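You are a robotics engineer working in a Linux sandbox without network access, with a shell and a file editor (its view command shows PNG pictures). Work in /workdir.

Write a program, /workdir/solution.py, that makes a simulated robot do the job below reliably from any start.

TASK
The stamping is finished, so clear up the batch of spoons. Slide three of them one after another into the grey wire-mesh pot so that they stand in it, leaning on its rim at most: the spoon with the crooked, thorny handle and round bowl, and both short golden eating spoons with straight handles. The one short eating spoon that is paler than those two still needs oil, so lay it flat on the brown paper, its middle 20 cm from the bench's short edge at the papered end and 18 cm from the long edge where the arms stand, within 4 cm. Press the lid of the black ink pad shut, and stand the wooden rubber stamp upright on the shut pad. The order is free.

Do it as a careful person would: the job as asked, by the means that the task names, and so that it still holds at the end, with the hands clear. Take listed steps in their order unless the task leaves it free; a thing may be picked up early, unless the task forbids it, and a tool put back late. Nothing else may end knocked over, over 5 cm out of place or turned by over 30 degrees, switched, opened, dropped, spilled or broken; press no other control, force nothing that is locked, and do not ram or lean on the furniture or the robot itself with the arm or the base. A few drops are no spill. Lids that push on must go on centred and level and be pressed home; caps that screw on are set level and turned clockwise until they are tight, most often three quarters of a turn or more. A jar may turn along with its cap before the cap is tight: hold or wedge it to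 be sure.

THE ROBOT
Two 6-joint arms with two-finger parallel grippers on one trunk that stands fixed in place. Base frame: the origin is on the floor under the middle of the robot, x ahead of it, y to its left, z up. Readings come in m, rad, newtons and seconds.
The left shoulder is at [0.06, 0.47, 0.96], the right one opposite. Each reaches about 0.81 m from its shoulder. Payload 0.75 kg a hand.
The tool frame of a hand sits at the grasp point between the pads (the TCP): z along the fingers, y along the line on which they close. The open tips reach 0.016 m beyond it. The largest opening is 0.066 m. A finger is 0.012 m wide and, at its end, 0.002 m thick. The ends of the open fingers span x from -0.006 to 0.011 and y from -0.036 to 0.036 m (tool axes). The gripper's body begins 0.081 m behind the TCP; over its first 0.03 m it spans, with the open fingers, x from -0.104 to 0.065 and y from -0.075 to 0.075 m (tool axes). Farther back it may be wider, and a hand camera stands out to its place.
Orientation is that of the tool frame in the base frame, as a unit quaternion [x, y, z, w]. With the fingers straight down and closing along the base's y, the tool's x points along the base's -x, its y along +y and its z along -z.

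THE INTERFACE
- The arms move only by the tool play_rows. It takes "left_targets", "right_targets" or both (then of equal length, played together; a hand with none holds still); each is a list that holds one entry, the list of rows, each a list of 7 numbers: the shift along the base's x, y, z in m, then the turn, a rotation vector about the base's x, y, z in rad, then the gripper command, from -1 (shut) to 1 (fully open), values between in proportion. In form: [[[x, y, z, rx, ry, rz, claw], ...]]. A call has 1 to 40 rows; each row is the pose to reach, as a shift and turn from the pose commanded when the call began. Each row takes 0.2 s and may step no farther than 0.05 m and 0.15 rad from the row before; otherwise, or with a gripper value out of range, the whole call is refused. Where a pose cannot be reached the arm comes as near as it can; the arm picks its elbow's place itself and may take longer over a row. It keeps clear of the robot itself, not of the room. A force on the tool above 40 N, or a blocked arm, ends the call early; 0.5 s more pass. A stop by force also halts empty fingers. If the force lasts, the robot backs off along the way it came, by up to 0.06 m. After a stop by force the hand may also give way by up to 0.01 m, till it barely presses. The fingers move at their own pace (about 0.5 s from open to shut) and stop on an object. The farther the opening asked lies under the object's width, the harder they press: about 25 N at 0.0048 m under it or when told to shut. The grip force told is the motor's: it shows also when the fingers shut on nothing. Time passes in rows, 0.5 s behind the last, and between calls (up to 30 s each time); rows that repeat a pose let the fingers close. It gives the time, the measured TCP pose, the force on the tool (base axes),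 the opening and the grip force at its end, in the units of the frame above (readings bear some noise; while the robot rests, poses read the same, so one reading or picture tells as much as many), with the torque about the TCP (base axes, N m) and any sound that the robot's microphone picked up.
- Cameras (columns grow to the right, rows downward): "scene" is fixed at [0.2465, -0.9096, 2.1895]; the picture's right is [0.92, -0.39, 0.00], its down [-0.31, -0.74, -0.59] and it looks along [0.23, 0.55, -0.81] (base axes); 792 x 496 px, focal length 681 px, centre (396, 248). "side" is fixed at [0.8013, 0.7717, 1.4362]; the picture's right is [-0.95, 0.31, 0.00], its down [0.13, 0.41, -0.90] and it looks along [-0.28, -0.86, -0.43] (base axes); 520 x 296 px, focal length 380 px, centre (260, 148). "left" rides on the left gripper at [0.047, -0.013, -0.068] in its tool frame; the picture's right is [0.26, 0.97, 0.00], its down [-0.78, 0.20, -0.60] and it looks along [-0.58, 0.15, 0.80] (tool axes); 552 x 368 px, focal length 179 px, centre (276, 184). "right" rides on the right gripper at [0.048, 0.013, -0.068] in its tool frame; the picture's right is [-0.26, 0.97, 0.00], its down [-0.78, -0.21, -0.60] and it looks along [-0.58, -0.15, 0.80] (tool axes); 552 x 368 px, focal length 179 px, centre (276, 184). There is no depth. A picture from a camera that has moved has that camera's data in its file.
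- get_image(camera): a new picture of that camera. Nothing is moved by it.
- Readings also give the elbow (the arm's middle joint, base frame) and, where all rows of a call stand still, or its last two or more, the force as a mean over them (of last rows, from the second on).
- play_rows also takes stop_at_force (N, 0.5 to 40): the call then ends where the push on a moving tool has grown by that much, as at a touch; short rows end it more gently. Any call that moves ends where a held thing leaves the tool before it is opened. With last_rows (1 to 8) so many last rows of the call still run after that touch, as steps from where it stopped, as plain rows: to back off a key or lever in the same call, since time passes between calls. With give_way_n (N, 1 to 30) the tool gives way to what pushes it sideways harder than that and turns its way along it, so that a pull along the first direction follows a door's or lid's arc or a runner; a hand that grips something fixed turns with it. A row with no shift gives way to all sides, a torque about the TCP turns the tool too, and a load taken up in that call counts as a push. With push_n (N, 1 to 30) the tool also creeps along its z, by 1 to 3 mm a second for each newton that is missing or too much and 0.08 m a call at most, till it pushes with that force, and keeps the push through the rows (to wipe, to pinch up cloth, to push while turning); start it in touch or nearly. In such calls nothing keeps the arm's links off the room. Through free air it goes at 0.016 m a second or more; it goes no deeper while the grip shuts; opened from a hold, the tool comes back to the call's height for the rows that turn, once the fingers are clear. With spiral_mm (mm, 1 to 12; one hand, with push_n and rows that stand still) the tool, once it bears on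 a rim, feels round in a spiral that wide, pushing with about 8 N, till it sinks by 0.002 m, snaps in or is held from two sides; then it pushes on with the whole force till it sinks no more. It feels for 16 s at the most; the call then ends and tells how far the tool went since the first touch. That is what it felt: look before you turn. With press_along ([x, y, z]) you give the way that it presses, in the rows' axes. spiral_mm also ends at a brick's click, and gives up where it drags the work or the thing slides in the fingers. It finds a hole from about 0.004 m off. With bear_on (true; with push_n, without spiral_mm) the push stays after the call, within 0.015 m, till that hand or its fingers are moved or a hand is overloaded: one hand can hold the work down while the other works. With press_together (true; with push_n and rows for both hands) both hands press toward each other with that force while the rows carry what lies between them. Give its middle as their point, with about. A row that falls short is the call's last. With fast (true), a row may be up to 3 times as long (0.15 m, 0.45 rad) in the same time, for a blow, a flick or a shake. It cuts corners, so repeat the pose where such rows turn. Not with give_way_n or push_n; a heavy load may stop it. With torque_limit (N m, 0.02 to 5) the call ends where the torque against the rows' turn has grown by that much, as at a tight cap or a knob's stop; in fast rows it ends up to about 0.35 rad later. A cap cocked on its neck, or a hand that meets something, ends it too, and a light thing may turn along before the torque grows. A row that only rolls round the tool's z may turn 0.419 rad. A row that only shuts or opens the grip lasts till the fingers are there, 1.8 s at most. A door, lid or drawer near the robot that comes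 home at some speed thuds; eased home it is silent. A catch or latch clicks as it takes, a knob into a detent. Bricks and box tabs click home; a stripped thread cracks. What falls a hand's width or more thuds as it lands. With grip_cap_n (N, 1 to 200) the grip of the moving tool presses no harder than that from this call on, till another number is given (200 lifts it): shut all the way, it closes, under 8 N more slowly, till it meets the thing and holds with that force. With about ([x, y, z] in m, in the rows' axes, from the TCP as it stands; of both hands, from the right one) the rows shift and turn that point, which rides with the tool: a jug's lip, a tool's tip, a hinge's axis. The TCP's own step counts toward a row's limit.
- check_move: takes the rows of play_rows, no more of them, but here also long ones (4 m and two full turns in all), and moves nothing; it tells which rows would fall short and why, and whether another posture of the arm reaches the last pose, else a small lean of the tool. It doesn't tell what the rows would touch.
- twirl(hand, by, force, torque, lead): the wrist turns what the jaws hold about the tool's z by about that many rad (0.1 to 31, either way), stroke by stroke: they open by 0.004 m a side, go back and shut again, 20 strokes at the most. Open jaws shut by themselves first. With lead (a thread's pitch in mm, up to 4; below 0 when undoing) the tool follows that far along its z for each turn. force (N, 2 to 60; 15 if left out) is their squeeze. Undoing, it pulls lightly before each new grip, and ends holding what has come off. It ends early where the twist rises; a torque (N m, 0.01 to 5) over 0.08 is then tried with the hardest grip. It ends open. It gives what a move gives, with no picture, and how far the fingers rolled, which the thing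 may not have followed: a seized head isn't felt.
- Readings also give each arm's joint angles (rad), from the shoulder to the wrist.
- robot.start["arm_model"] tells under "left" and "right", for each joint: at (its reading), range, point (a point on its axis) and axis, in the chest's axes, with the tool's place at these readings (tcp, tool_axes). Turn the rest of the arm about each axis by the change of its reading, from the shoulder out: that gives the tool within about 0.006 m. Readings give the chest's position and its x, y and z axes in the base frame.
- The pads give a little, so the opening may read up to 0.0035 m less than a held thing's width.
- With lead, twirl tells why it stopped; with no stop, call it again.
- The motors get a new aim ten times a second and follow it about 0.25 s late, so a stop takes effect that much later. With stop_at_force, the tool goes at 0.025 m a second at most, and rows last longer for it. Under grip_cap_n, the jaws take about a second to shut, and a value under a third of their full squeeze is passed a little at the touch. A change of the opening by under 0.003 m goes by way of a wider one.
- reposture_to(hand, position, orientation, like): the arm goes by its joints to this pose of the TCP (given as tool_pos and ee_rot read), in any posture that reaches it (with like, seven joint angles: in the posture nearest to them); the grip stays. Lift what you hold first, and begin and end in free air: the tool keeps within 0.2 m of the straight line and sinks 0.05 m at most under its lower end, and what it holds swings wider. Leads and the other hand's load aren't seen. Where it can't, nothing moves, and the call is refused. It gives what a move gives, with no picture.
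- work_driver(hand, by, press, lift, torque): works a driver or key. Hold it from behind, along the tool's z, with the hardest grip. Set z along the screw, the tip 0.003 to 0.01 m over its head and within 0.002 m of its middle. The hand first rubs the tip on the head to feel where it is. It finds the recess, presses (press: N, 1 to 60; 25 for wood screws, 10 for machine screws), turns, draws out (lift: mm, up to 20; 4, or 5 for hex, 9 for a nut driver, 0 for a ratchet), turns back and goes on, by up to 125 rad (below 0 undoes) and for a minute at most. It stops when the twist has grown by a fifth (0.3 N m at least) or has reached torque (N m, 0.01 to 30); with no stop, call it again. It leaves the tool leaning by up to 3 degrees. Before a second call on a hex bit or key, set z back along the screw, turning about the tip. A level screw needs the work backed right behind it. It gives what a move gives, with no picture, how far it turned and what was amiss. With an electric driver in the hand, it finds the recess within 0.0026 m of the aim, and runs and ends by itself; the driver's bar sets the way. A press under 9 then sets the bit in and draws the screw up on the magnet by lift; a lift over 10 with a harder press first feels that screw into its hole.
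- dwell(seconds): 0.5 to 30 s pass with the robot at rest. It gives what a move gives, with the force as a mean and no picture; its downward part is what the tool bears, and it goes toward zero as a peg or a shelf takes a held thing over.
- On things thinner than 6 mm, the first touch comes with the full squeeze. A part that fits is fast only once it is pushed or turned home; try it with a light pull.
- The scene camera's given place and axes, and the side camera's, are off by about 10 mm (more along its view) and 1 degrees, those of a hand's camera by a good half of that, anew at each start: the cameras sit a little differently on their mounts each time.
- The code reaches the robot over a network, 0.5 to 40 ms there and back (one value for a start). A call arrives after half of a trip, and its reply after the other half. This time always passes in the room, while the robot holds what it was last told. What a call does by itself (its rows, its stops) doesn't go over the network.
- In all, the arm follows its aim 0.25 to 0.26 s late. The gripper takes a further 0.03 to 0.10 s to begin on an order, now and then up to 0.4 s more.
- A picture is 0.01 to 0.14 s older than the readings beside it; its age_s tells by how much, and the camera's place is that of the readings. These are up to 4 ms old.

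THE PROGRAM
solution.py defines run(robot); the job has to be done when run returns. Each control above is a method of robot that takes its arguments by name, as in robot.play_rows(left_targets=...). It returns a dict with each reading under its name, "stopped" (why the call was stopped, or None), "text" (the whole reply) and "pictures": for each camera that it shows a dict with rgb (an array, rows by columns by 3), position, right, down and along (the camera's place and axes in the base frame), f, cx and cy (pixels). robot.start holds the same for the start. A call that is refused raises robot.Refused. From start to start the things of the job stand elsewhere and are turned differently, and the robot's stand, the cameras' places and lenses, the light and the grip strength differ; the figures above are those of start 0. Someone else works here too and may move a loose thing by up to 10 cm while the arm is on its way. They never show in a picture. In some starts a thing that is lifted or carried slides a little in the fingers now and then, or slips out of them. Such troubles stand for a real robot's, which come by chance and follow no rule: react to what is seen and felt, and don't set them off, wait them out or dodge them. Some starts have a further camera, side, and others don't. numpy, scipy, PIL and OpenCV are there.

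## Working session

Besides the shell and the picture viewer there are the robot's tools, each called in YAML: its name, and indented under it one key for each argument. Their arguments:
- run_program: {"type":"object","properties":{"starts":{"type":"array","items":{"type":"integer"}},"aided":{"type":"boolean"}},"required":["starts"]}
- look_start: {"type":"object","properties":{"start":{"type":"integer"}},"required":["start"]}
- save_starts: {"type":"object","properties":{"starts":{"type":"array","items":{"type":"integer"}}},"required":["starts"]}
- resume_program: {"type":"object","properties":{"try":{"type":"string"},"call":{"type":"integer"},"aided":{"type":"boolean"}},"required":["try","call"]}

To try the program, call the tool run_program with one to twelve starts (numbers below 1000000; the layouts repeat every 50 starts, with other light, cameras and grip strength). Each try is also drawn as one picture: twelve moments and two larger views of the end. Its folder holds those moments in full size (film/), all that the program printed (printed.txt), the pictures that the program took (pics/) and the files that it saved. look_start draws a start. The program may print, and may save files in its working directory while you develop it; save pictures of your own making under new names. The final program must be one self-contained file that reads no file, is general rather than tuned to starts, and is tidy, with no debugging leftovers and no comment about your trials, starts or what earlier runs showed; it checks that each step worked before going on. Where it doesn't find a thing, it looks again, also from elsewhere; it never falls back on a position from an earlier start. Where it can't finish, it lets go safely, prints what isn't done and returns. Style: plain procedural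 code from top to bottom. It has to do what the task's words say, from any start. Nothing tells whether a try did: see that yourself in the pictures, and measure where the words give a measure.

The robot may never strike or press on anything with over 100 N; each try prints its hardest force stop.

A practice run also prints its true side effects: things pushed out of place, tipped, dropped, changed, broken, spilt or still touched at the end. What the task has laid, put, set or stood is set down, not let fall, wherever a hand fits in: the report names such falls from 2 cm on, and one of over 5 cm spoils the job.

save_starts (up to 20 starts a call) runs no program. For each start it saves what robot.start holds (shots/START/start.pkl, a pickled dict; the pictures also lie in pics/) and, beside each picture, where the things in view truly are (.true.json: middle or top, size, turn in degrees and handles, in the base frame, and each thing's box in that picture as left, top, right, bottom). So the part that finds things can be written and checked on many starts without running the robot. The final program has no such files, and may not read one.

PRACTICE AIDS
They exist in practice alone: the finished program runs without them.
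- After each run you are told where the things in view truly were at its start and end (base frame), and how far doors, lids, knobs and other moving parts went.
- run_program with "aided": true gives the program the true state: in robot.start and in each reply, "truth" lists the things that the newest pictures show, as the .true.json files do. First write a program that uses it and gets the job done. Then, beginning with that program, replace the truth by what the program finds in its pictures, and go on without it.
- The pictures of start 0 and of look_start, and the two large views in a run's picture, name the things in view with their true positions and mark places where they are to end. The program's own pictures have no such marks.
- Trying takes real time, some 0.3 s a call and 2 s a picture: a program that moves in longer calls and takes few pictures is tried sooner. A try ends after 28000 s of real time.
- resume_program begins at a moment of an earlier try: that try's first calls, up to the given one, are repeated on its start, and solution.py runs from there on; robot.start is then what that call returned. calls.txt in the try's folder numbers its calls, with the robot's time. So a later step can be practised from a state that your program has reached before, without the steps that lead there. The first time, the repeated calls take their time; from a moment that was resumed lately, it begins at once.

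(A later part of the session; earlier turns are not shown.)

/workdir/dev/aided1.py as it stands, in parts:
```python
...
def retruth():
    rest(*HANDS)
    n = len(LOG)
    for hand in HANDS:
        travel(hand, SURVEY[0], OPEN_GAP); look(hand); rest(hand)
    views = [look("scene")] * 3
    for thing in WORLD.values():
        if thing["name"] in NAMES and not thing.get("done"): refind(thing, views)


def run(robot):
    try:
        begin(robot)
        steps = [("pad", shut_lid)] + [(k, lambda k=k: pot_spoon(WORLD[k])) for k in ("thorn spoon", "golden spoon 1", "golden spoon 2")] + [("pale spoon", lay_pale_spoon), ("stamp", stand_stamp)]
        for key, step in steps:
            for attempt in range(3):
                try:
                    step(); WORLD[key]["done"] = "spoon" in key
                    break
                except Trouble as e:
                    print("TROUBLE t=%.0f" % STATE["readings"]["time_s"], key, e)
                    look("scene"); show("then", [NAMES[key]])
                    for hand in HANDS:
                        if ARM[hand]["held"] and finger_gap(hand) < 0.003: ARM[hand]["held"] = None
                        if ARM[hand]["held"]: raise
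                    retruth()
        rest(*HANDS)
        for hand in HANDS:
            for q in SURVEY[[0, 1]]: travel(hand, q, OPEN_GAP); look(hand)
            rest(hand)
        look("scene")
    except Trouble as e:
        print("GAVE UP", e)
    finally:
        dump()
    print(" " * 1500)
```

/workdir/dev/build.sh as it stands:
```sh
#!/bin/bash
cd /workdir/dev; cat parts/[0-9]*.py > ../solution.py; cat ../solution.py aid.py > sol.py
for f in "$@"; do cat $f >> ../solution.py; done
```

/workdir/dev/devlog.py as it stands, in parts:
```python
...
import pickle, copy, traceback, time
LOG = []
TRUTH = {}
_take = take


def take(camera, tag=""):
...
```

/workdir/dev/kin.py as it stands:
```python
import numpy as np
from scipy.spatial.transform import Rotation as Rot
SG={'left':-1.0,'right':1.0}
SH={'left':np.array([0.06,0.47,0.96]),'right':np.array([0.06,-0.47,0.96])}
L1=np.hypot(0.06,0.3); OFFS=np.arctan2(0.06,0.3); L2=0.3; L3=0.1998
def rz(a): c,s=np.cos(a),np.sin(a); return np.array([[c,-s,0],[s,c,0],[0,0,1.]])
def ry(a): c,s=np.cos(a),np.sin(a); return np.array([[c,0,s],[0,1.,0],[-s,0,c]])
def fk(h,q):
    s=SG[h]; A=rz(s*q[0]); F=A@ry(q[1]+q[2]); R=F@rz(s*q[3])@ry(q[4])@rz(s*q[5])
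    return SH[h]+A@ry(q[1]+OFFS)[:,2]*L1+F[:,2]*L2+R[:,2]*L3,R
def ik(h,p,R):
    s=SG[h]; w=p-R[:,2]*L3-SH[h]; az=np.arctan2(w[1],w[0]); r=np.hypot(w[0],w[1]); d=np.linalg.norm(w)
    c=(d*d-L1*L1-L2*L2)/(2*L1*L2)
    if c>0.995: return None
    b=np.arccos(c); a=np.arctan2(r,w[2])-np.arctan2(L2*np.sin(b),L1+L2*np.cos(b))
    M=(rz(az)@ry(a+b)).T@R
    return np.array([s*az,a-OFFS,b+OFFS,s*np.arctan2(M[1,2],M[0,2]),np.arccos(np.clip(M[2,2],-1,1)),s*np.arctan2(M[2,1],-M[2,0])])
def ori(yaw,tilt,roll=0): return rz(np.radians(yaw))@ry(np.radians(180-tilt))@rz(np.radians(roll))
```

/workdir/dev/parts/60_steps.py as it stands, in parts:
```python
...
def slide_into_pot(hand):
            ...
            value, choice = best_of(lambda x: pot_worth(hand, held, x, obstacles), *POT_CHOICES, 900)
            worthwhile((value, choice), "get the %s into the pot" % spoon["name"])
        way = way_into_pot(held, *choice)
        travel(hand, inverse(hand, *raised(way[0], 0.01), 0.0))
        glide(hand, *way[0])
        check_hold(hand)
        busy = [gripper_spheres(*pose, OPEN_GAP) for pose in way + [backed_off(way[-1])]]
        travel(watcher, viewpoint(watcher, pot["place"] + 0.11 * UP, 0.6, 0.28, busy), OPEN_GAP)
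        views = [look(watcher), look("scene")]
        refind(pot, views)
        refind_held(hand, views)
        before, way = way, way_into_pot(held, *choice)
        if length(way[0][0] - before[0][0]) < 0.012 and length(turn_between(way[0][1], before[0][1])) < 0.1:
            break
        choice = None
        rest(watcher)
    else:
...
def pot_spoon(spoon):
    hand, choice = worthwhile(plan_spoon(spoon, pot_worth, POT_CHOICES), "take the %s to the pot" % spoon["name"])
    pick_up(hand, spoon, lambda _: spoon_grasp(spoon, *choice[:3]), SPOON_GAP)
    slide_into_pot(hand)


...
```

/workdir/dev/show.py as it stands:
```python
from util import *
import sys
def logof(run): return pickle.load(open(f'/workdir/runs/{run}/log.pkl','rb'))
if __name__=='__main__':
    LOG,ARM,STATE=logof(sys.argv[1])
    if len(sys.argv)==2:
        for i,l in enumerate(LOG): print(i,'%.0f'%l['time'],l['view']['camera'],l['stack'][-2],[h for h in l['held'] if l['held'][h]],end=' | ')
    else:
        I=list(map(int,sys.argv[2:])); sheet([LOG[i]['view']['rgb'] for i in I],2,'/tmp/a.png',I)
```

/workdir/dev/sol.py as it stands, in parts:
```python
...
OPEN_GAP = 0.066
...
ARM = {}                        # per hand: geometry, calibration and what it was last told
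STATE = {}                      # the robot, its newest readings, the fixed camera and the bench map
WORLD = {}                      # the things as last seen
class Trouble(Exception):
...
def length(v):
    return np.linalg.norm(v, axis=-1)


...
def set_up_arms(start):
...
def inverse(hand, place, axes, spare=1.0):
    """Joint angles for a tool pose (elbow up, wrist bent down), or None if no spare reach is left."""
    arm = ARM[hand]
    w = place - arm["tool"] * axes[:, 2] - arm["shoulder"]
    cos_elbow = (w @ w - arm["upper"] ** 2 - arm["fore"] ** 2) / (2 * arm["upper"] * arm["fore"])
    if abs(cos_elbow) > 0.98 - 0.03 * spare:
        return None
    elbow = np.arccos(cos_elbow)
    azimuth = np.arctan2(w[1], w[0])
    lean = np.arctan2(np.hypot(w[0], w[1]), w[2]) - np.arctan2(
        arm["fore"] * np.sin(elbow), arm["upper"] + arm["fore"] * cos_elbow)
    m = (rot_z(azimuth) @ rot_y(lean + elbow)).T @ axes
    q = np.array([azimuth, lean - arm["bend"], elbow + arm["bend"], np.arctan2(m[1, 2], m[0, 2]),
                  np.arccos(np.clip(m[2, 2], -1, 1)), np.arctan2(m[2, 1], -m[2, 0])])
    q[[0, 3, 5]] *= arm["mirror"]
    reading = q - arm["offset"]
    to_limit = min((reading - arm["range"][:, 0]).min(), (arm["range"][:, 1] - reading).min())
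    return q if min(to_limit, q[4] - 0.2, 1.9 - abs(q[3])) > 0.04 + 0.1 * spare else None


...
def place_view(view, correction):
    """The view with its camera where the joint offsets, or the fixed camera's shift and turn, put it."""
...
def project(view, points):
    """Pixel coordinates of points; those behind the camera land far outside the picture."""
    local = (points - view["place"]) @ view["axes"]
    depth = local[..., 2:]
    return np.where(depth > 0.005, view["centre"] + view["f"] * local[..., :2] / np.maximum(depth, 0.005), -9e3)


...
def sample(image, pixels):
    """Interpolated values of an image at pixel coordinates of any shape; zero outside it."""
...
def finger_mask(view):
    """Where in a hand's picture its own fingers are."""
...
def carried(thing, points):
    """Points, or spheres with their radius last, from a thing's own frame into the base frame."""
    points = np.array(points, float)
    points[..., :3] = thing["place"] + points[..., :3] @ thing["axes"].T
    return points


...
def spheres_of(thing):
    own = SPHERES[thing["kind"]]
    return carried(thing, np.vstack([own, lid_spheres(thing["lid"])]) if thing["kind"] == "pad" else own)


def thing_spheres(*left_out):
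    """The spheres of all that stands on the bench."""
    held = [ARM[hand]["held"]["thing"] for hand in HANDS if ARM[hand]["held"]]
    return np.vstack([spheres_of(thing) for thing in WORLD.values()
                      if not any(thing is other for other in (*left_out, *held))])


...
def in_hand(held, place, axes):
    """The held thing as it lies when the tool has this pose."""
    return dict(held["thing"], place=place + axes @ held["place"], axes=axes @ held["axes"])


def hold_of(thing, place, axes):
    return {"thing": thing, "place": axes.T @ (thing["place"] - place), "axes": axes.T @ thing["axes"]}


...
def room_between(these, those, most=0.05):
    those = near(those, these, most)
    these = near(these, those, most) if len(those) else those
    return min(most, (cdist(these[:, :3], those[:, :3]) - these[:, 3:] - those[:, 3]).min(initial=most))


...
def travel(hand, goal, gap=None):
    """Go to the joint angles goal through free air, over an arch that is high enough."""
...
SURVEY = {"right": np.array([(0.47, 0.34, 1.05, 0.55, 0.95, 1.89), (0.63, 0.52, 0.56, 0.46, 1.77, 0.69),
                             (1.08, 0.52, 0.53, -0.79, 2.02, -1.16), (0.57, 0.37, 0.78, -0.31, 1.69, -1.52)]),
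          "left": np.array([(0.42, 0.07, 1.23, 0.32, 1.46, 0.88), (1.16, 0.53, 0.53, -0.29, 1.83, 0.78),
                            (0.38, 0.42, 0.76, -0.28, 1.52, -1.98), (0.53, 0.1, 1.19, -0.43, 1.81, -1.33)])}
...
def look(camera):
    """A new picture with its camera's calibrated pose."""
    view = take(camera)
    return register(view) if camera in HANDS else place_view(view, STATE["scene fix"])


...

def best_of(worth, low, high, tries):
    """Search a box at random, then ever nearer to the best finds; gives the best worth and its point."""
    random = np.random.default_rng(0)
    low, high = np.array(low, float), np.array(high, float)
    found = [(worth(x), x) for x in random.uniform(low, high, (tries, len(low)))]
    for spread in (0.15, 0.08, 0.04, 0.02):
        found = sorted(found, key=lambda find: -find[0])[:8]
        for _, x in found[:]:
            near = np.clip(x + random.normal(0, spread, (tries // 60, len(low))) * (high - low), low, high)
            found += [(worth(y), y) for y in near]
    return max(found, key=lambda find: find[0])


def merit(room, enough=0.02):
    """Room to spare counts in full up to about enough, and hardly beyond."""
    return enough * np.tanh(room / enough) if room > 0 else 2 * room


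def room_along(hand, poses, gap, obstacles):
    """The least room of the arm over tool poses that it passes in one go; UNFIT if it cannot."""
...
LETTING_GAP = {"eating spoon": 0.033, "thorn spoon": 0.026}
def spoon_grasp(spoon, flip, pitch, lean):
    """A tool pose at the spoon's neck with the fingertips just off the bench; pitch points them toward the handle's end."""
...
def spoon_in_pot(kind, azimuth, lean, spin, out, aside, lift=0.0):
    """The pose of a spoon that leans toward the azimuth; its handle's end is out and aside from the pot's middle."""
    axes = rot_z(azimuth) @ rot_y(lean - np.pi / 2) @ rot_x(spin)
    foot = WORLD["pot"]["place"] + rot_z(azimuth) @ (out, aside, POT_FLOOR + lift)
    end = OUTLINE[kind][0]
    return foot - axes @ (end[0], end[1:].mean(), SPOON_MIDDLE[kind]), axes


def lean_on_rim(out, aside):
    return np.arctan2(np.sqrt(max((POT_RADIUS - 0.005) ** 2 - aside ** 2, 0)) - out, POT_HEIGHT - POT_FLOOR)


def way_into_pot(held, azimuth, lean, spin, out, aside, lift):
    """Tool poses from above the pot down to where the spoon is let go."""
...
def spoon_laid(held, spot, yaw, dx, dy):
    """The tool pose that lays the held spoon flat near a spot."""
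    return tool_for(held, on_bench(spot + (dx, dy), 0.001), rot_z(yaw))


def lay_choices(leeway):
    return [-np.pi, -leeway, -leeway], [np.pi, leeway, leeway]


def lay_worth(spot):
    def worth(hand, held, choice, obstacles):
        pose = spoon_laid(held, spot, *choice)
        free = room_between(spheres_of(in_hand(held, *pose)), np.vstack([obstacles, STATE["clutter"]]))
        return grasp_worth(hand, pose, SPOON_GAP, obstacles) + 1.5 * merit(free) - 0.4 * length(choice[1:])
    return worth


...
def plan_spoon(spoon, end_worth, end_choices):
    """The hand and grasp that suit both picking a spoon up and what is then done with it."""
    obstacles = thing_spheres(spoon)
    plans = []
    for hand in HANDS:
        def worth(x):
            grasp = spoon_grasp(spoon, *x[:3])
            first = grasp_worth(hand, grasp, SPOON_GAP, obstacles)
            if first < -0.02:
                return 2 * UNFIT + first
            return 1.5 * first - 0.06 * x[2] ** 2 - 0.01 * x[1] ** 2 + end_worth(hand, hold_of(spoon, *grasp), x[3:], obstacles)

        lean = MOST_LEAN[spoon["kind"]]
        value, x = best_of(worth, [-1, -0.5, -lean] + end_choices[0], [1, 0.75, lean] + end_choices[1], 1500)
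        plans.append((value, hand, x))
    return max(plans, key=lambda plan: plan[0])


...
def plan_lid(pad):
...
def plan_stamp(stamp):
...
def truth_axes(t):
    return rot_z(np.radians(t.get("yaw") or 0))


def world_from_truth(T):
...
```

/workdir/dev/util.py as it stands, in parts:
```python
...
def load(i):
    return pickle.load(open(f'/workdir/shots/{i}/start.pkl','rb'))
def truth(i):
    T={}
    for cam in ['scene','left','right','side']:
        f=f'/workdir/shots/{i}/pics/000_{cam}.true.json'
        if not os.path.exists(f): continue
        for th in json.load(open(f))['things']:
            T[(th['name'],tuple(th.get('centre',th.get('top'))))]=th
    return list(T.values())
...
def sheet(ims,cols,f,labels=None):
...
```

```bash
cd /workdir/dev && cat > /tmp/e.py <<'E'
from util import *
import sol as S, time
old=S.best_of
def de(worth, low, high, tries, N=24,F=.6,CR=.8,M=1.0):
    random = np.random.default_rng(0)
    points = random.uniform(low, high, (tries, len(low)))
    values = np.array([worth(x) for x in points])
    keep = np.argsort(-values)[:N]
    points, values = points[keep], values[keep]
    for k in np.arange(int(tries*M)) % N:
        lead = np.argsort(-values)[random.integers(4)]
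        a, b = random.choice(N, 2, replace=False)
        step = F * (points[lead] - points[k] + points[a] - points[b])
        x = np.clip(points[k] + step * (random.random(len(low)) < CR), low, high)
        value = worth(x)
        if value > values[k]:
            points[k], values[k] = x, value
    return values.max(), points[values.argmax()]
R=[]
for s in range(0,16,2):
    st=load(s); S.STATE['readings']=st; S.set_up_arms(st)
    S.WORLD.clear(); S.WORLD.update(S.world_from_truth(truth(s))); S.WORLD['pad']['lid']=0
    for k in('golden spoon 1','thorn spoon'):
        sp=S.WORLD[k]; r=[]
        for f in (old,de,lambda w,l,h,t:de(w,l,h,t//2,M=2)):
            S.best_of=f; t0=time.time(); v,h,x=S.plan_spoon(sp,S.pot_worth,S.POT_CHOICES); r+=[v*1000,time.time()-t0]
        R.append(r)
        sp['place'],sp['axes']=S.spoon_in_pot(sp['kind'],x[3],S.lean_on_rim(-.03,x[7]),x[5],-.03,x[7])
print(np.round(R,1)); print(np.mean(R,0))
E
export OMP_NUM_THREADS=1 OPENBLAS_NUM_THREADS=1; python3 - < /tmp/e.py
```

```text
[[52.3  2.7 62.5  4.7 62.4  5.3]
 [61.6  6.1 64.4  8.9 63.9  7.3]
 [55.3  2.6 56.8  7.4 56.7  5.2]
 [56.7  4.2 60.2  5.9 56.6  6.1]
 [68.8  3.8 71.2  9.6 69.5 10.4]
 [58.6  3.8 61.4  7.1 56.3  6.2]
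 [40.6  2.6 52.4  4.3 52.   3.2]
 [49.2  2.1 54.3  4.7 52.7  6.9]
 [63.6  3.8 66.2  7.4 66.2  4.9]
 [54.   3.9 58.3  6.3 58.1  6.4]
 [69.9  5.6 71.2  8.1 71.3  7.2]
 [55.5  5.5 61.5  9.1 60.4  8.7]
 [52.5  3.2 60.   4.4 59.1  3.3]
 [58.7  3.4 61.7  5.8 61.4  8.3]
 [57.9  3.3 62.8  7.8 62.8  7.6]
 [51.   3.4 58.   5.5 58.4  5.3]]
[56.6388  3.7485 61.4319  6.6764 60.4923  6.3924]
```

```bash
cd /workdir/dev && python3 - <<'E'
s=open('parts/50_plan.py').read()
a=s.index('def best_of'); b=s.index('def merit')
s=s[:a]+'''def best_of(worth, low, high, tries):
    """Search a box at random, then breed the best finds (differential evolution); gives the best worth and its point."""
    random = np.random.default_rng(STATE["tries"])
    points = random.uniform(low, high, (tries, len(low)))
    values = np.array([worth(x) for x in points])
    keep = np.argsort(-values)[:24]
    points, values = points[keep], values[keep]
    for k in np.arange(tries) % len(keep):
        lead = np.argsort(-values)[random.integers(4)]
        a, b = random.choice(len(keep), 2, replace=False)
        step = 0.6 * (points[lead] - points[k] + points[a] - points[b])
        x = np.clip(points[k] + step * (random.random(len(low)) < 0.8), low, high)
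        value = worth(x)
        if value > values[k]:
            points[k], values[k] = x, value
    return values.max(), points[values.argmax()]


'''+s[b:]
s=s.replace('end_choices[1], 1500)','end_choices[1], 1200)')
open('parts/50_plan.py','w').write(s)
s=open('parts/10_head.py').read()
s=s.replace('STATE = {}                      #','STATE = {"tries": 0}            #'); open('parts/10_head.py','w').write(s)
E
./build.sh; cat > t_order.py <<'E'
from util import *
import sol as S, time, sys
order=sys.argv[1]
for s in map(int,sys.argv[2:]):
    st=load(s); S.STATE['readings']=st; S.set_up_arms(st); S.STATE['clutter']=np.zeros((0,4))
    W=S.WORLD; W.clear(); W.update(S.world_from_truth(truth(s)))
    if len(W)<7+('bottle' in W): print(s,'missing',list(W)); continue
    spot=np.array([t for t in truth(s) if t['name'].startswith('paper')][0]['top'][:2])+(-.26,-.04)
    gs=sorted(['golden spoon 1','golden spoon 2'],key=lambda k:S.length(W[k]['place']-W['pot']['place']))
    out=[]
    for c in order:
        if c=='L': v,h,x=S.plan_lid(W['pad']); W['pad']['lid']=0; out.append('L%s %.0f'%(h[0],v*1000))
        if c=='S': v,h,x=S.plan_stamp(W['stamp']); W['stamp']['place']=S.carried(W['pad'],(0,0,.017)); out.append('S%s %.0f'%(h[0],v*1000))
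        if c=='P':
            sp=W['pale spoon']; v,h,x=S.plan_spoon(sp,S.lay_worth(spot),S.lay_choices(.015)); g=S.spoon_grasp(sp,*x[:3]); ob=S.thing_spheres(sp); held=S.hold_of(sp,*g); p=S.spoon_laid(held,spot,*x[3:])
            sp.update(S.in_hand(held,*p)); out.append('P%s %.0f[%.0f %.0f %.0f]'%(h[0],v*1000,1000*S.room_along(h,[g],.042,ob),1000*S.room_along(h,[p],.042,ob),1000*S.room_between(S.spheres_of(sp),ob)))
        if c in '12T':
            sp=W['thorn spoon' if c=='T' else gs[int(c)-1]]
            v,h,x=S.plan_spoon(sp,S.pot_worth,S.POT_CHOICES)
            g=S.spoon_grasp(sp,*x[:3]); ob=S.thing_spheres(sp); held=S.hold_of(sp,*g); way=S.way_into_pot(held,*x[3:])
            B=np.array([S.spheres_of(S.in_hand(held,*p)) for p in way])
            out.append('%s%s %.0f[%.0f %.0f %.0f %.0f]'%(c,h[0],v*1000,*(1000*np.array([S.room_along(h,[g],S.SPOON_GAP,ob),S.room_along(h,way,S.LETTING_GAP[sp['kind']],ob),S.room_between(B[:3].reshape(-1,4),ob),S.room_between(B[3:].reshape(-1,4),ob)]))))
            o=-np.sqrt(.031**2-x[7]**2) if c=='T' else -.015
            sp['place'],sp['axes']=S.spoon_in_pot(sp['kind'],x[3],S.lean_on_rim(o,x[7]),x[5],o,x[7])
    print(s,' '.join(out),flush=True)
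E
export OMP_NUM_THREADS=1 OPENBLAS_NUM_THREADS=1; python3 t_order.py L12TPS $(seq 0 2 48) > /tmp/oA 2>&1 & python3 t_order.py LSP12T $(seq 0 2 48) > /tmp/oB 2>&1; wait; cat /tmp/oA /tmp/oB
```

```text
Still running in the background as job /tmp/bash_jobs.1000/e9ef85163cd0 (pid 3251).
```

```bash
cat /tmp/oA /tmp/oB; cd /workdir/dev; cat hull.py | head -40
```

```text
0 Ll 30 1l 57[30 10 23 14] 2r 58[22 18 17 8] Tr 56[29 14 12 5] Pr 71[28 29 50] Sl 39
2 Ll 26 1r 57[13 16 25 17] 2r 57[21 19 11 5] Tr 61[30 23 13 5] Pr 75[31 31 50] Sl 38
4 Ll 29 1l 70[28 16 22 11] 2r 54[22 20 14 5] Tr 64[29 22 12 4] Pr 72[29 27 47] Sl 39
6 Ll 27 1l 56[27 5 26 16] 2r 55[20 14 13 4] Tr 49[23 26 13 1] Pr 70[31 26 38] Sl 38
8 Ll 28 1l 66[22 16 24 16] 2r 53[20 13 10 3] Tr 57[26 23 12 5] Pr 75[31 31 50] Sl 39
10 Ll 30 1l 71[30 15 22 14] 2r 56[21 19 11 5] Tr 65[31 27 11 5] Pr 75[31 31 50] Sl 39
12 Ll 30 1r 67[21 16 23 12] 2l 52[29 10 15 3] Tr 55[28 22 15 3] Pr 72[29 26 48] Sl 39
14 Ll 30 1l 63[20 14 22 11] 2r 55[19 19 12 4] Tr 60[28 22 10 3] Pr 71[27 27 50] Sl 39
16 Ll 29 1l 56[28 6 23 9] 2r 57[21 20 12 4] Tr 60[31 23 13 5] Pr 73[29 27 49] Sl 38
18 Ll 30 1l 26[-2 14 22 14] 2r 58[21 20 14 4] Tr 60[28 21 10 4] Pr 75[31 31 50] Sl 38
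20 Ll 18 1l 63[17 16 22 11] 2r 53[21 16 15 4] Tr 57[24 33 13 4] Pr 75[31 31 50] Sl 36
22 Ll 29 1l 69[31 15 22 11] 2r 56[21 18 10 5] Tr 60[28 23 10 3] Pr 68[27 27 50] Sl 39
24 Ll 29 1r 71[30 15 23 14] 2r 50[15 18 11 5] Tr 63[29 21 10 3] Pr 62[26 26 30] Sl 39
26 Ll 21 1l -978[23 -1000 16 2] 2r 56[21 17 15 10] Tr 53[26 31 16 3] Pr 75[31 31 50] Sl 37
28 Ll 29 1l 45[3 16 25 17] 2r 53[20 16 14 5] Tr 57[23 32 13 3] Pr 75[31 31 50] Sl 38
30 Ll 29 1r 67[21 15 22 13] 2l 35[26 4 11 4] Tr 59[30 20 7 4] Pr 70[28 28 46] Sl 39
32 Ll 29 1l -976[26 -1000 21 16] 2r 59[21 17 18 8] Tr 54[26 -1000 16 4] Pr 39[30 -7 30] Sl 39
34 Ll 30 1l 61[30 9 24 12] 2r 58[20 18 13 5] Tr 60[28 25 11 4] Pr 75[30 31 46] Sl 39
36 Ll 30 1r 63[18 17 25 17] 2r 53[21 18 14 4] Tr 61[26 30 13 3] Pr 71[30 24 50] Sl 39
38 Ll 30 1l 70[28 15 23 14] 2r 58[21 19 12 5] Tr 59[28 24 12 5] Pr 54[27 28 45] Sl 39
40 Ll 28 1l 11[-9 15 25 13] 2r 61[31 19 11 5] Tr -1004[2 -1000 8 -4] Pr 73[29 30 50] Sl 39
42 Ll 30 1l 56[27 6 24 13] 2r 61[21 18 15 5] Tr 54[29 24 14 0] Pr 75[31 31 50] Sl 39
44 Ll 30 1l 71[29 15 23 14] 2r 54[20 14 11 4] Tr 55[23 33 13 3] Pr 75[31 31 50] Sl 29
46 Ll 29 1r 68[30 15 22 12] 2l 61[30 20 13 3] Tr 32[5 34 11 4] Pr 60[25 26 29] Sl 39
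48 Ll 30 1r 59[19 10 26 19] 2r -4000[-1000 -1000 6 -7] Tr -4000[-1000 -1000 -2 -12] Pr 59[21 21 49] Sl 39
0 Ll 30 Sl 39 Pr 51[20 19 19] 1l 62[30 8 24 14] 2r 52[12 19 14 4] Tr 58[25 28 11 4]
2 Ll 26 Sl 38 Pr 51[20 19 18] 1r 57[13 16 25 17] 2r 48[11 20 11 5] Tr 60[24 22 13 6]
4 Ll 29 Sl 39 Pr 42[16 17 11] 1l 71[29 15 23 14] 2r 62[30 20 11 5] Tr 60[29 21 10 1]
6 Ll 27 Sl 38 Pr 46[21 19 10] 1l 56[27 5 26 16] 2r 60[31 15 12 4] Tr 49[23 28 13 1]
8 Ll 28 Sl 39 Pr 52[21 20 19] 1l 66[22 16 24 16] 2r 49[12 17 12 4] Tr 59[22 34 12 4]
10 Ll 30 Sl 39 Pr 52[21 20 18] 1l 71[30 15 22 14] 2r 49[12 19 12 5] Tr 60[23 22 10 3]
12 Ll 30 Sl 39 Pr 45[21 15 12] 1r 71[30 14 23 14] 2l 53[29 11 15 4] Tr 60[28 22 10 2]
14 Ll 30 Sl 39 Pr 52[20 21 19] 1l 63[20 14 22 12] 2r 49[11 19 12 5] Tr 56[23 26 9 3]
16 Ll 29 Sl 38 Pr 48[21 19 14] 1l 56[28 6 23 9] 2r 56[20 19 12 5] Tr 56[16 27 11 4]
18 Ll 30 Sl 38 Pr 52[20 21 19] 1l 26[-2 14 22 14] 2r 51[12 19 14 5] Tr 59[25 24 10 5]
20 Ll 18 Sl 36 Pr 50[21 18 18] 1l 63[17 16 22 11] 2r 47[11 17 11 3] Tr 52[18 30 12 4]
22 Ll 29 Sl 39 Pr 51[20 20 19] 1l 69[31 15 22 11] 2r 48[11 19 12 4] Tr 58[23 23 12 5]
24 Ll 29 Sl 39 Pr 48[29 14 13] 1r 71[30 15 23 14] 2r 46[14 20 15 4] Tr 62[30 21 12 6]
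26 Ll 21 Sl 38 Pr 51[20 19 19] 1l 9[22 -11 21 3] 2r 48[11 19 16 8] Tr 56[23 32 15 2]
28 Ll 29 Sl 39 Pr 51[20 18 18] 1l 46[4 17 25 18] 2r 48[10 20 12 4] Tr 53[18 31 12 3]
30 Ll 29 Sl 39 Pr 43[21 12 13] 1r 71[30 15 23 14] 2l 33[26 4 10 4] Tr 55[31 21 9 -2]
32 Ll 29 Sl 39 Pr 34[18 2 12] 1l -976[25 -1000 27 20] 2r 53[19 19 15 4] Tr 53[26 21 12 6]
34 Ll 30 Sl 39 Pr 46[22 17 11] 1l 61[30 9 24 12] 2r 63[30 19 13 4] Tr 60[27 26 11 4]
36 Ll 30 Sl 39 Pr 45[20 15 12] 1r 63[18 17 25 17] 2r 59[31 18 10 3] Tr 59[26 23 10 3]
38 Ll 30 Sl 39 Pr 41[20 9 11] 1l 70[28 15 23 14] 2r 62[30 19 13 5] Tr 59[28 22 10 2]
40 Ll 28 Sl 39 Pr 53[31 15 13] 1l 11[-9 15 25 13] 2r 57[22 19 11 6] Tr -4[0 6 10 -6]
42 Ll 30 Sl 39 Pr 52[21 20 19] 1l 56[27 6 24 13] 2r 52[11 18 15 6] Tr 51[26 25 11 1]
44 Ll 30 Sl 39 Pr 51[20 19 18] 1l 71[30 15 22 13] 2r 49[13 16 11 4] Tr 53[17 33 12 4]
46 Ll 29 Sl 39 Pr 43[29 9 9] 1r 68[30 16 22 12] 2l 61[30 19 12 4] Tr 28[5 29 14 2]
48 Ll 30 Sl 39 Pr 37[21 5 15] 1r 64[28 11 24 14] 2r -4000[-1000 -1000 7 -6] Tr -4000[-1000 -1000 -2 -12]
from gtmap import *
from kin import *
ref,refok,SP,OFF=pickle.load(open('gt.pkl','rb'))
st,LOG,MOV=pickle.load(open('../runs/007_start13/log.pkl','rb'))
cam=SP[13]; off=np.radians([-0.2,-0.2,0.3,0.1,0.6,-0.8])
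xs=np.arange(-0.13,0.11,0.003); ys=np.arange(-0.11,0.111,0.003); zs=np.arange(-0.24,0.03,0.003)
G=np.stack(np.meshgrid(xs,ys,zs,indexing='ij'),-1)
ims=[]
for op in(True,False):
    cnt=np.zeros(G.shape[:3],int)
    for c,p,r in LOG[1:]:
        if c!='scene' or (r['right_finger_gap']>0.05)!=op: continue
        q=np.array(r['right_joint angles'])[[0,1,3,4,5,6]]; t,R=fk('right',q+off)
        a=p['rgb'].astype(int); m=((a.max(2)<125)&(a[...,0]-a[...,2]<14)).astype(np.uint8); m=cv2.morphologyEx(m,cv2.MORPH_CLOSE,np.ones((3,3))); m=cv2.dilate(m,np.ones((2,2)))
        uv=proj(cam,G@R.T+t).astype(int); cnt+=1-m[np.clip(uv[...,1],0,495),np.clip(uv[...,0],0,791)]
    occ=cnt<=1; np.save(f'hull{int(op)}.npy',G[occ])
    for ax,(u,v) in((1,(xs,zs)),(0,(ys,zs)),(2,(xs,ys))):
        im=cv2.resize(np.clip(occ.sum(ax)*6+50*occ.any(ax),0,255).astype(np.uint8).T,None,fx=5,fy=5,interpolation=0); im=np.dstack([im]*3)
        for a in np.arange(-0.24,0.2,0.02):
            col=(255,0,0) if abs(a)<1e-6 else (0,110,0)
            k=int((a-u[0])/0.003*5+2); 
            if 0<=k<im.shape[1]: im[::3,k]=col
            k=int((a-v[0])/0.003*5+2)
            if 0<=k<im.shape[0]: im[k,::3]=col
        ims.append(im)
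sheet(ims,3,'/tmp/a.png',['x-z','y-z','x-y']*2)
```

```bash
cd /workdir/dev && sed -i 's/1.9 - abs(q\[3\])/2.8 - abs(q[3])/' parts/10_head.py && sed -i 's/^POT_CHOICES = .*/POT_CHOICES = [-np.pi, 0.13, -1.1, -0.028, -0.016, 0.003], [np.pi, 0.6, 1.1, 0.018, 0.016, 0.014]/' parts/50_plan.py && ./build.sh && python3 - <<'E'
from util import *
import sol as S
st=load(0); S.set_up_arms(st); print(S.ARM['left'])
ims=[]
for s in (18,28,40,46,26,32,48,30):
    W=S.world_from_truth(truth(s)); print(s,{k[:3]+k[-1]:(tuple(np.round(w['place'][:2],2).tolist()),int(np.degrees(np.arctan2(w['axes'][1,0],w['axes'][0,0])))) for k,w in W.items()})
    im=np.full((400,500,3),255,np.uint8)
    for k,w in W.items():
        for b in S.spheres_of(w): cv2.circle(im,(int(275-b[1]*500*1),int((.85-b[0])*500)),max(1,int(b[3]*500)),(200,120,0) if 'spoon' in k else (0,0,0),-1)
    for y in(-.47,.47): cv2.circle(im,(int(275-y*500),395),8,(255,0,0),-1)
    ims.append(im)
sheet(ims,4,'/tmp/a.png',(18,28,40,46,26,32,48,30))
E
export OMP_NUM_THREADS=1 OPENBLAS_NUM_THREADS=1; python3 t_order.py L12TPS 18 26 28 32 > /tmp/oA 2>&1 & python3 t_order.py L12TPS 40 46 48 30 > /tmp/oB 2>&1; wait; cat /tmp/oA /tmp/oB
```

```text
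{'shoulder': array([0.0601, 0.4702, 0.9599]), 'mirror': np.float64(-1.0), 'upper': np.float64(0.30586667029933157), 'bend': np.float64(0.19592420961367624), 'fore': np.float64(0.30006449306774036), 'tool': np.float64(0.19981061032888123), 'range': array([[-3.0543,  3.0543],
       [-1.8151,  1.2217],
       [ 0.0349,  3.1067],
       [-3.0543,  3.0543],
       [-1.8326,  2.1991],
       [-3.0543,  3.0543]]), 'offset': array([0., 0., 0., 0., 0., 0.]), 'slack': array([0., 0., 0., 0., 0., 0.]), 'sag': array([0., 0., 0., 0., 0., 0.]), 'grip': 1.0, 'held': None, 'told': array([1.045, 0.183, 1.3  , 0.   , 1.669, 1.044])}
18 {'thon': ((0.58, -0.22), 162), 'gol1': ((0.52, 0.04), 180), 'gol2': ((0.49, -0.31), 0), 'paln': ((0.49, -0.37), 0), 'stap': ((0.39, 0.23), 136), 'padd': ((0.48, 0.15), 173), 'pott': ((0.47, -0.06), 0), 'bote': ((0.48, 0.35), 0)}
28 {'thon': ((0.58, -0.07), 162), 'gol1': ((0.46, 0.18), -179), 'gol2': ((0.49, -0.16), 0), 'paln': ((0.49, -0.22), 0), 'stap': ((0.43, 0.24), 156), 'padd': ((0.53, 0.37), -177), 'pott': ((0.42, 0.07), 0), 'bote': ((0.47, 0.5), 0)}
40 {'thon': ((0.48, -0.08), 1), 'gol1': ((0.49, 0.11), 0), 'gol2': ((0.51, -0.18), -161), 'paln': ((0.49, -0.27), 0), 'stap': ((0.33, 0.28), -79), 'padd': ((0.5, 0.27), 126), 'pott': ((0.48, 0.03), 0), 'bote': ((0.48, 0.45), 0)}
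46 {'thon': ((0.63, -0.12), 162), 'gol1': ((0.51, 0.09), 103), 'gol2': ((0.54, -0.21), 0), 'paln': ((0.57, -0.28), -172), 'stap': ((0.4, 0.19), 22), 'padd': ((0.57, 0.27), -103), 'bote': ((0.52, 0.45), 0), 'pott': ((0.45, -0.08), 0)}
26 {'thon': ((0.63, -0.17), 162), 'gol1': ((0.54, 0.06), 0), 'gol2': ((0.54, -0.26), 0), 'paln': ((0.54, -0.32), 0), 'stap': ((0.38, 0.06), 10), 'padd': ((0.52, 0.18), 4), 'pott': ((0.45, -0.05), 0), 'bote': ((0.52, 0.4), 0)}
32 {'thon': ((0.63, -0.17), 162), 'gol1': ((0.48, 0.01), -25), 'gol2': ((0.54, -0.26), 0), 'paln': ((0.54, -0.32), 0), 'stap': ((0.37, 0.29), -99), 'padd': ((0.49, 0.14), 81), 'bote': ((0.52, 0.4), 0), 'pott': ((0.45, -0.14), 0)}
48 {'thon': ((0.63, -0.07), 162), 'gol1': ((0.56, 0.13), 59), 'gol2': ((0.54, -0.16), 0), 'paln': ((0.54, -0.22), 0), 'stap': ((0.4, 0.19), 174), 'padd': ((0.43, 0.33), -133), 'pott': ((0.42, -0.01), 0), 'bote': ((0.52, 0.5), 0)}
30 {'thon': ((0.58, -0.17), 162), 'gol1': ((0.51, 0.07), -87), 'gol2': ((0.49, -0.26), 0), 'paln': ((0.49, -0.32), 0), 'stap': ((0.37, 0.28), -48), 'padd': ((0.39, 0.16), 66), 'pott': ((0.38, -0.12), 0), 'bote': ((0.48, 0.4), 0)}
18 Ll 30 1l 20[-4 12 25 19] 2r 61[21 17 15 6] Tr 56[31 20 13 3] Pr 75[31 31 50] Sl 38
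26 Ll 21 1l 44[22 3 21 17] 2r 54[21 18 15 6] Tr 61[26 29 12 4] Pr 75[31 31 50] Sl 36
28 Ll 29 1l 45[3 16 25 17] 2r 53[21 17 15 5] Tr 57[24 34 13 3] Pr 75[31 31 50] Sl 38
32 Ll 29 1l 51[26 7 18 13] 2r 61[21 15 17 8] Tr 49[26 29 15 1] Pr 56[30 22 27] Sl 39
40 Ll 28 1l 13[-9 14 22 12] 2r 59[31 19 15 6] Tr 50[20 22 15 4] Pr 75[31 31 50] Sl 39
46 Ll 29 1r 68[30 15 22 12] 2l 59[31 16 15 7] Tr 33[10 24 12 6] Pr 64[26 25 33] Sl 39
48 Ll 30 1r 60[20 11 24 13] 2r -4000[-1000 -1000 5 -6] Tr -4000[-1000 -1000 -5 -12] Pr 63[22 23 50] Sl 39
30 Ll 29 1r 67[21 15 23 13] 2l 47[27 10 14 3] Tr 62[29 21 12 4] Pr 69[29 29 35] Sl 39
```

View /tmp/a.png

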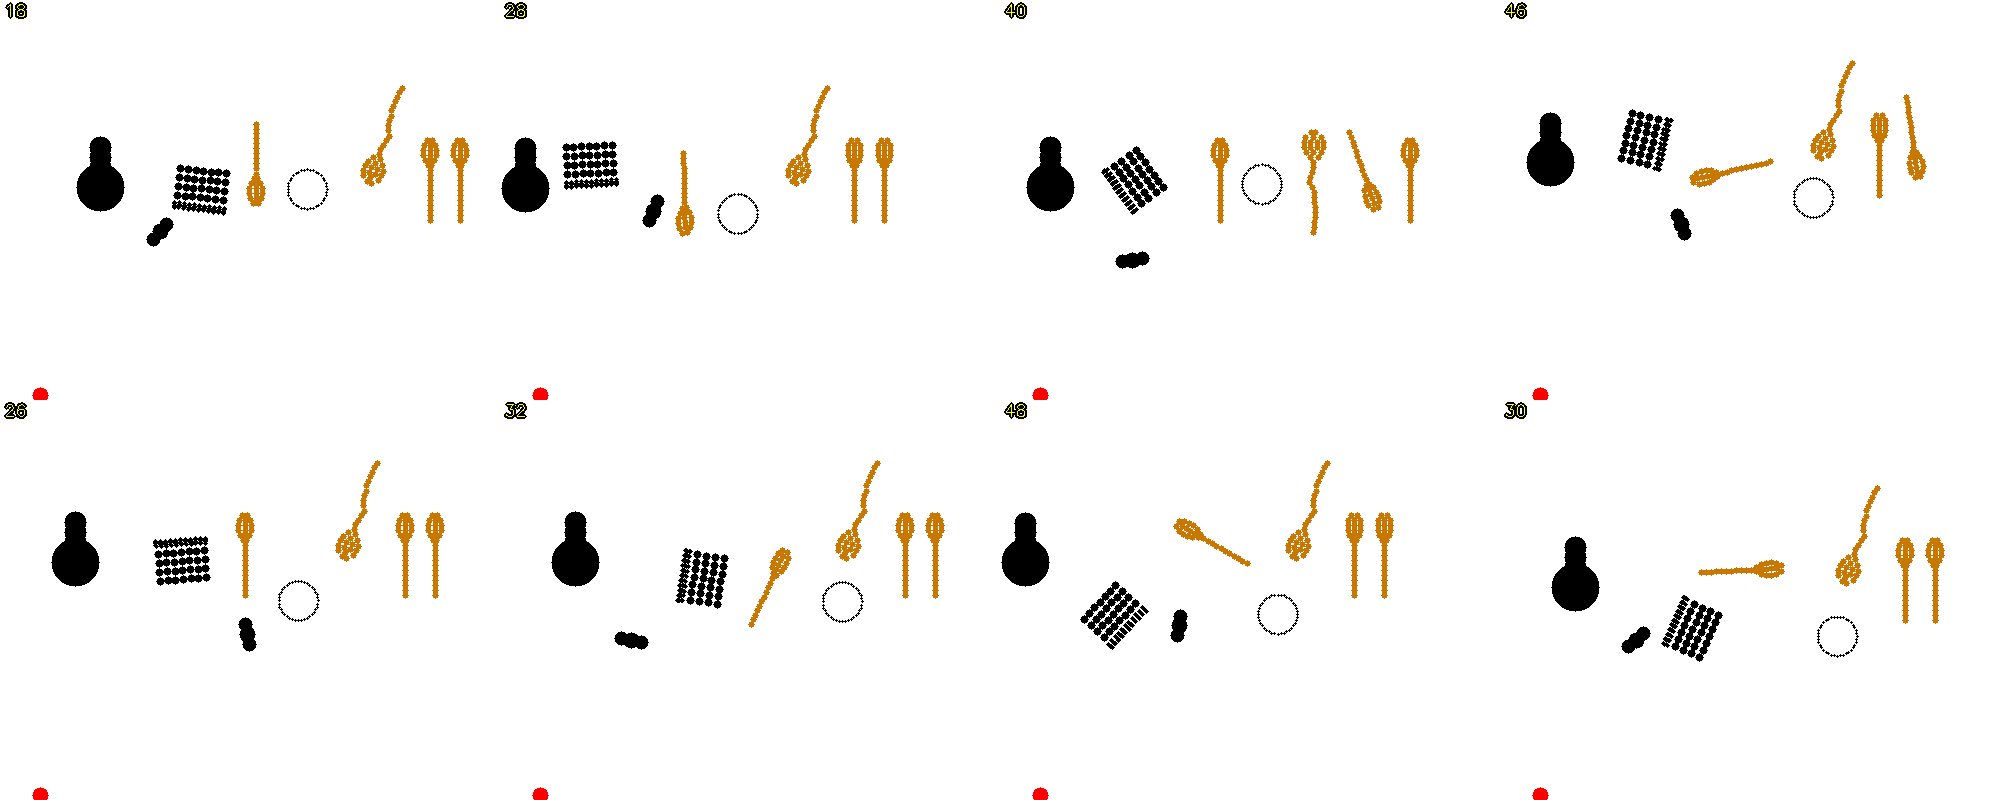

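```bash
cd /workdir/dev && cat > /tmp/e.py <<'E'
from show import *
import sol as S
ims=[];lab=[]
for run in ('012_start9','012_start3','012_start6','012_start2','011_start0'):
    LOG,ARM,STATE=logof(run); S.ARM.update(ARM); S.STATE.update(STATE)
    for i,l in enumerate(LOG):
        v=l['view']
        if v['camera']=='scene': continue
        v=S.place_view(v,l['offset'])
        for t in l['truth'] or []:
            if 'spoon' in t['name'] and t.get('tilt')==0 and t['centre'][2]<.895:
                A=S.truth_axes(t); d=(v['place']-t['centre'])@A; el=np.degrees(np.arctan2(d[2],abs(d[1]))); r=S.length(d)
                x,z=np.meshgrid(np.arange(-.11,.11,.0004),np.arange(.03,-.03,-.0004))
                n=np.array([0,d[2],-d[1]])/np.hypot(d[1],d[2])*-np.sign(d[1])
                P=t['centre']+(x[...,None]*[1,0,0]+z[...,None]*n)@A.T; px=S.project(v,P)
                vis=S.sample((~S.finger_mask(v)).astype(np.float32),px)[40:110].mean()
                if vis>.85 and r<.3: ims.append((el+60*r,S.sample(v['rgb'],px),'%s %s %d el%.0f r%.2f'%(run,t['name'][:5],i,el,r)))
ims.sort(key=lambda a:a[0]); ims=ims[:12]
sheet([a[1] for a in ims],2,'/tmp/a.png',[a[2] for a in ims])
E
python3 - < /tmp/e.py
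```

```text
(no output)
```

View /tmp/a.png

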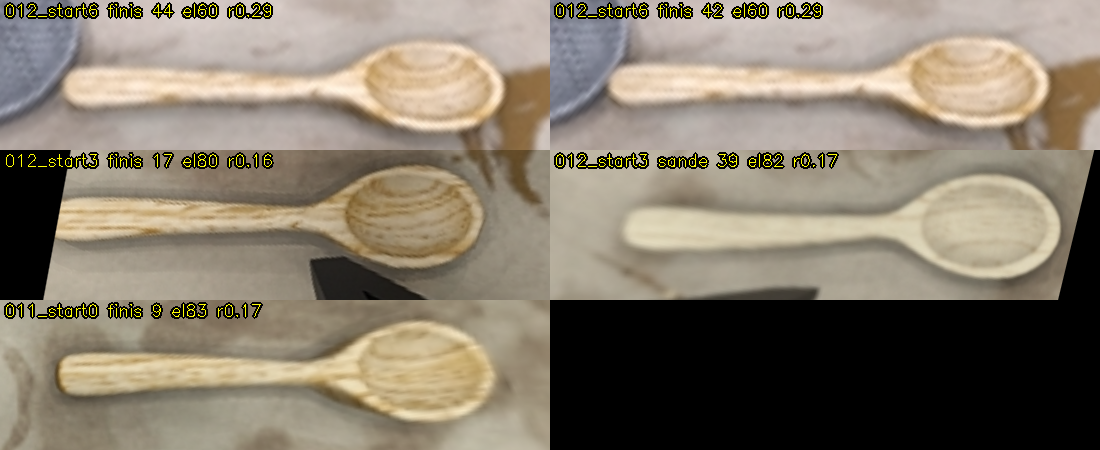

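```bash
cd /workdir/dev && python3 - <<'E'
def sub(f,a,b):
    s=open(f).read(); assert s.count(a)==1,(f,a,s.count(a)); open(f,'w').write(s.replace(a,b))
sub('parts/60_steps.py','views = [look(watcher), look("scene")]','views = [look(watcher), look(hand), look("scene")]')
sub('aided1.py','travel(hand, SURVEY[0], OPEN_GAP)','travel(hand, SURVEY[hand][1], OPEN_GAP)')
sub('aided1.py','for q in SURVEY[[0, 1]]','for q in SURVEY[hand][[1, 2]]')
sub('aided1.py','''        steps = [("pad", shut_lid)] + [(k, lambda k=k: pot_spoon(WORLD[k])) for k in ("thorn spoon", "golden spoon 1", "golden spoon 2")]''','''        gs = sorted(["golden spoon 1", "golden spoon 2"], key=lambda k: length(WORLD[k]["place"] - WORLD["pot"]["place"]))
        steps = [("pad", shut_lid)] + [(k, lambda k=k: pot_spoon(WORLD[k])) for k in gs + ["thorn spoon"]]''')
sub('aided1.py','''    print(" " * 1500)''','')
sub('aided1.py','''                    print("TROUBLE''','''                    STATE["tries"] += 1
                    print("TROUBLE''')
sub('devlog.py','''LOG = []
''','''LOG = []
_print = print
def print(*a):
    with open("out.txt", "a") as f: _print(*a, file=f)
''')
E
./build.sh aid.py devlog.py aided1.py
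```

```text
(no output)
```

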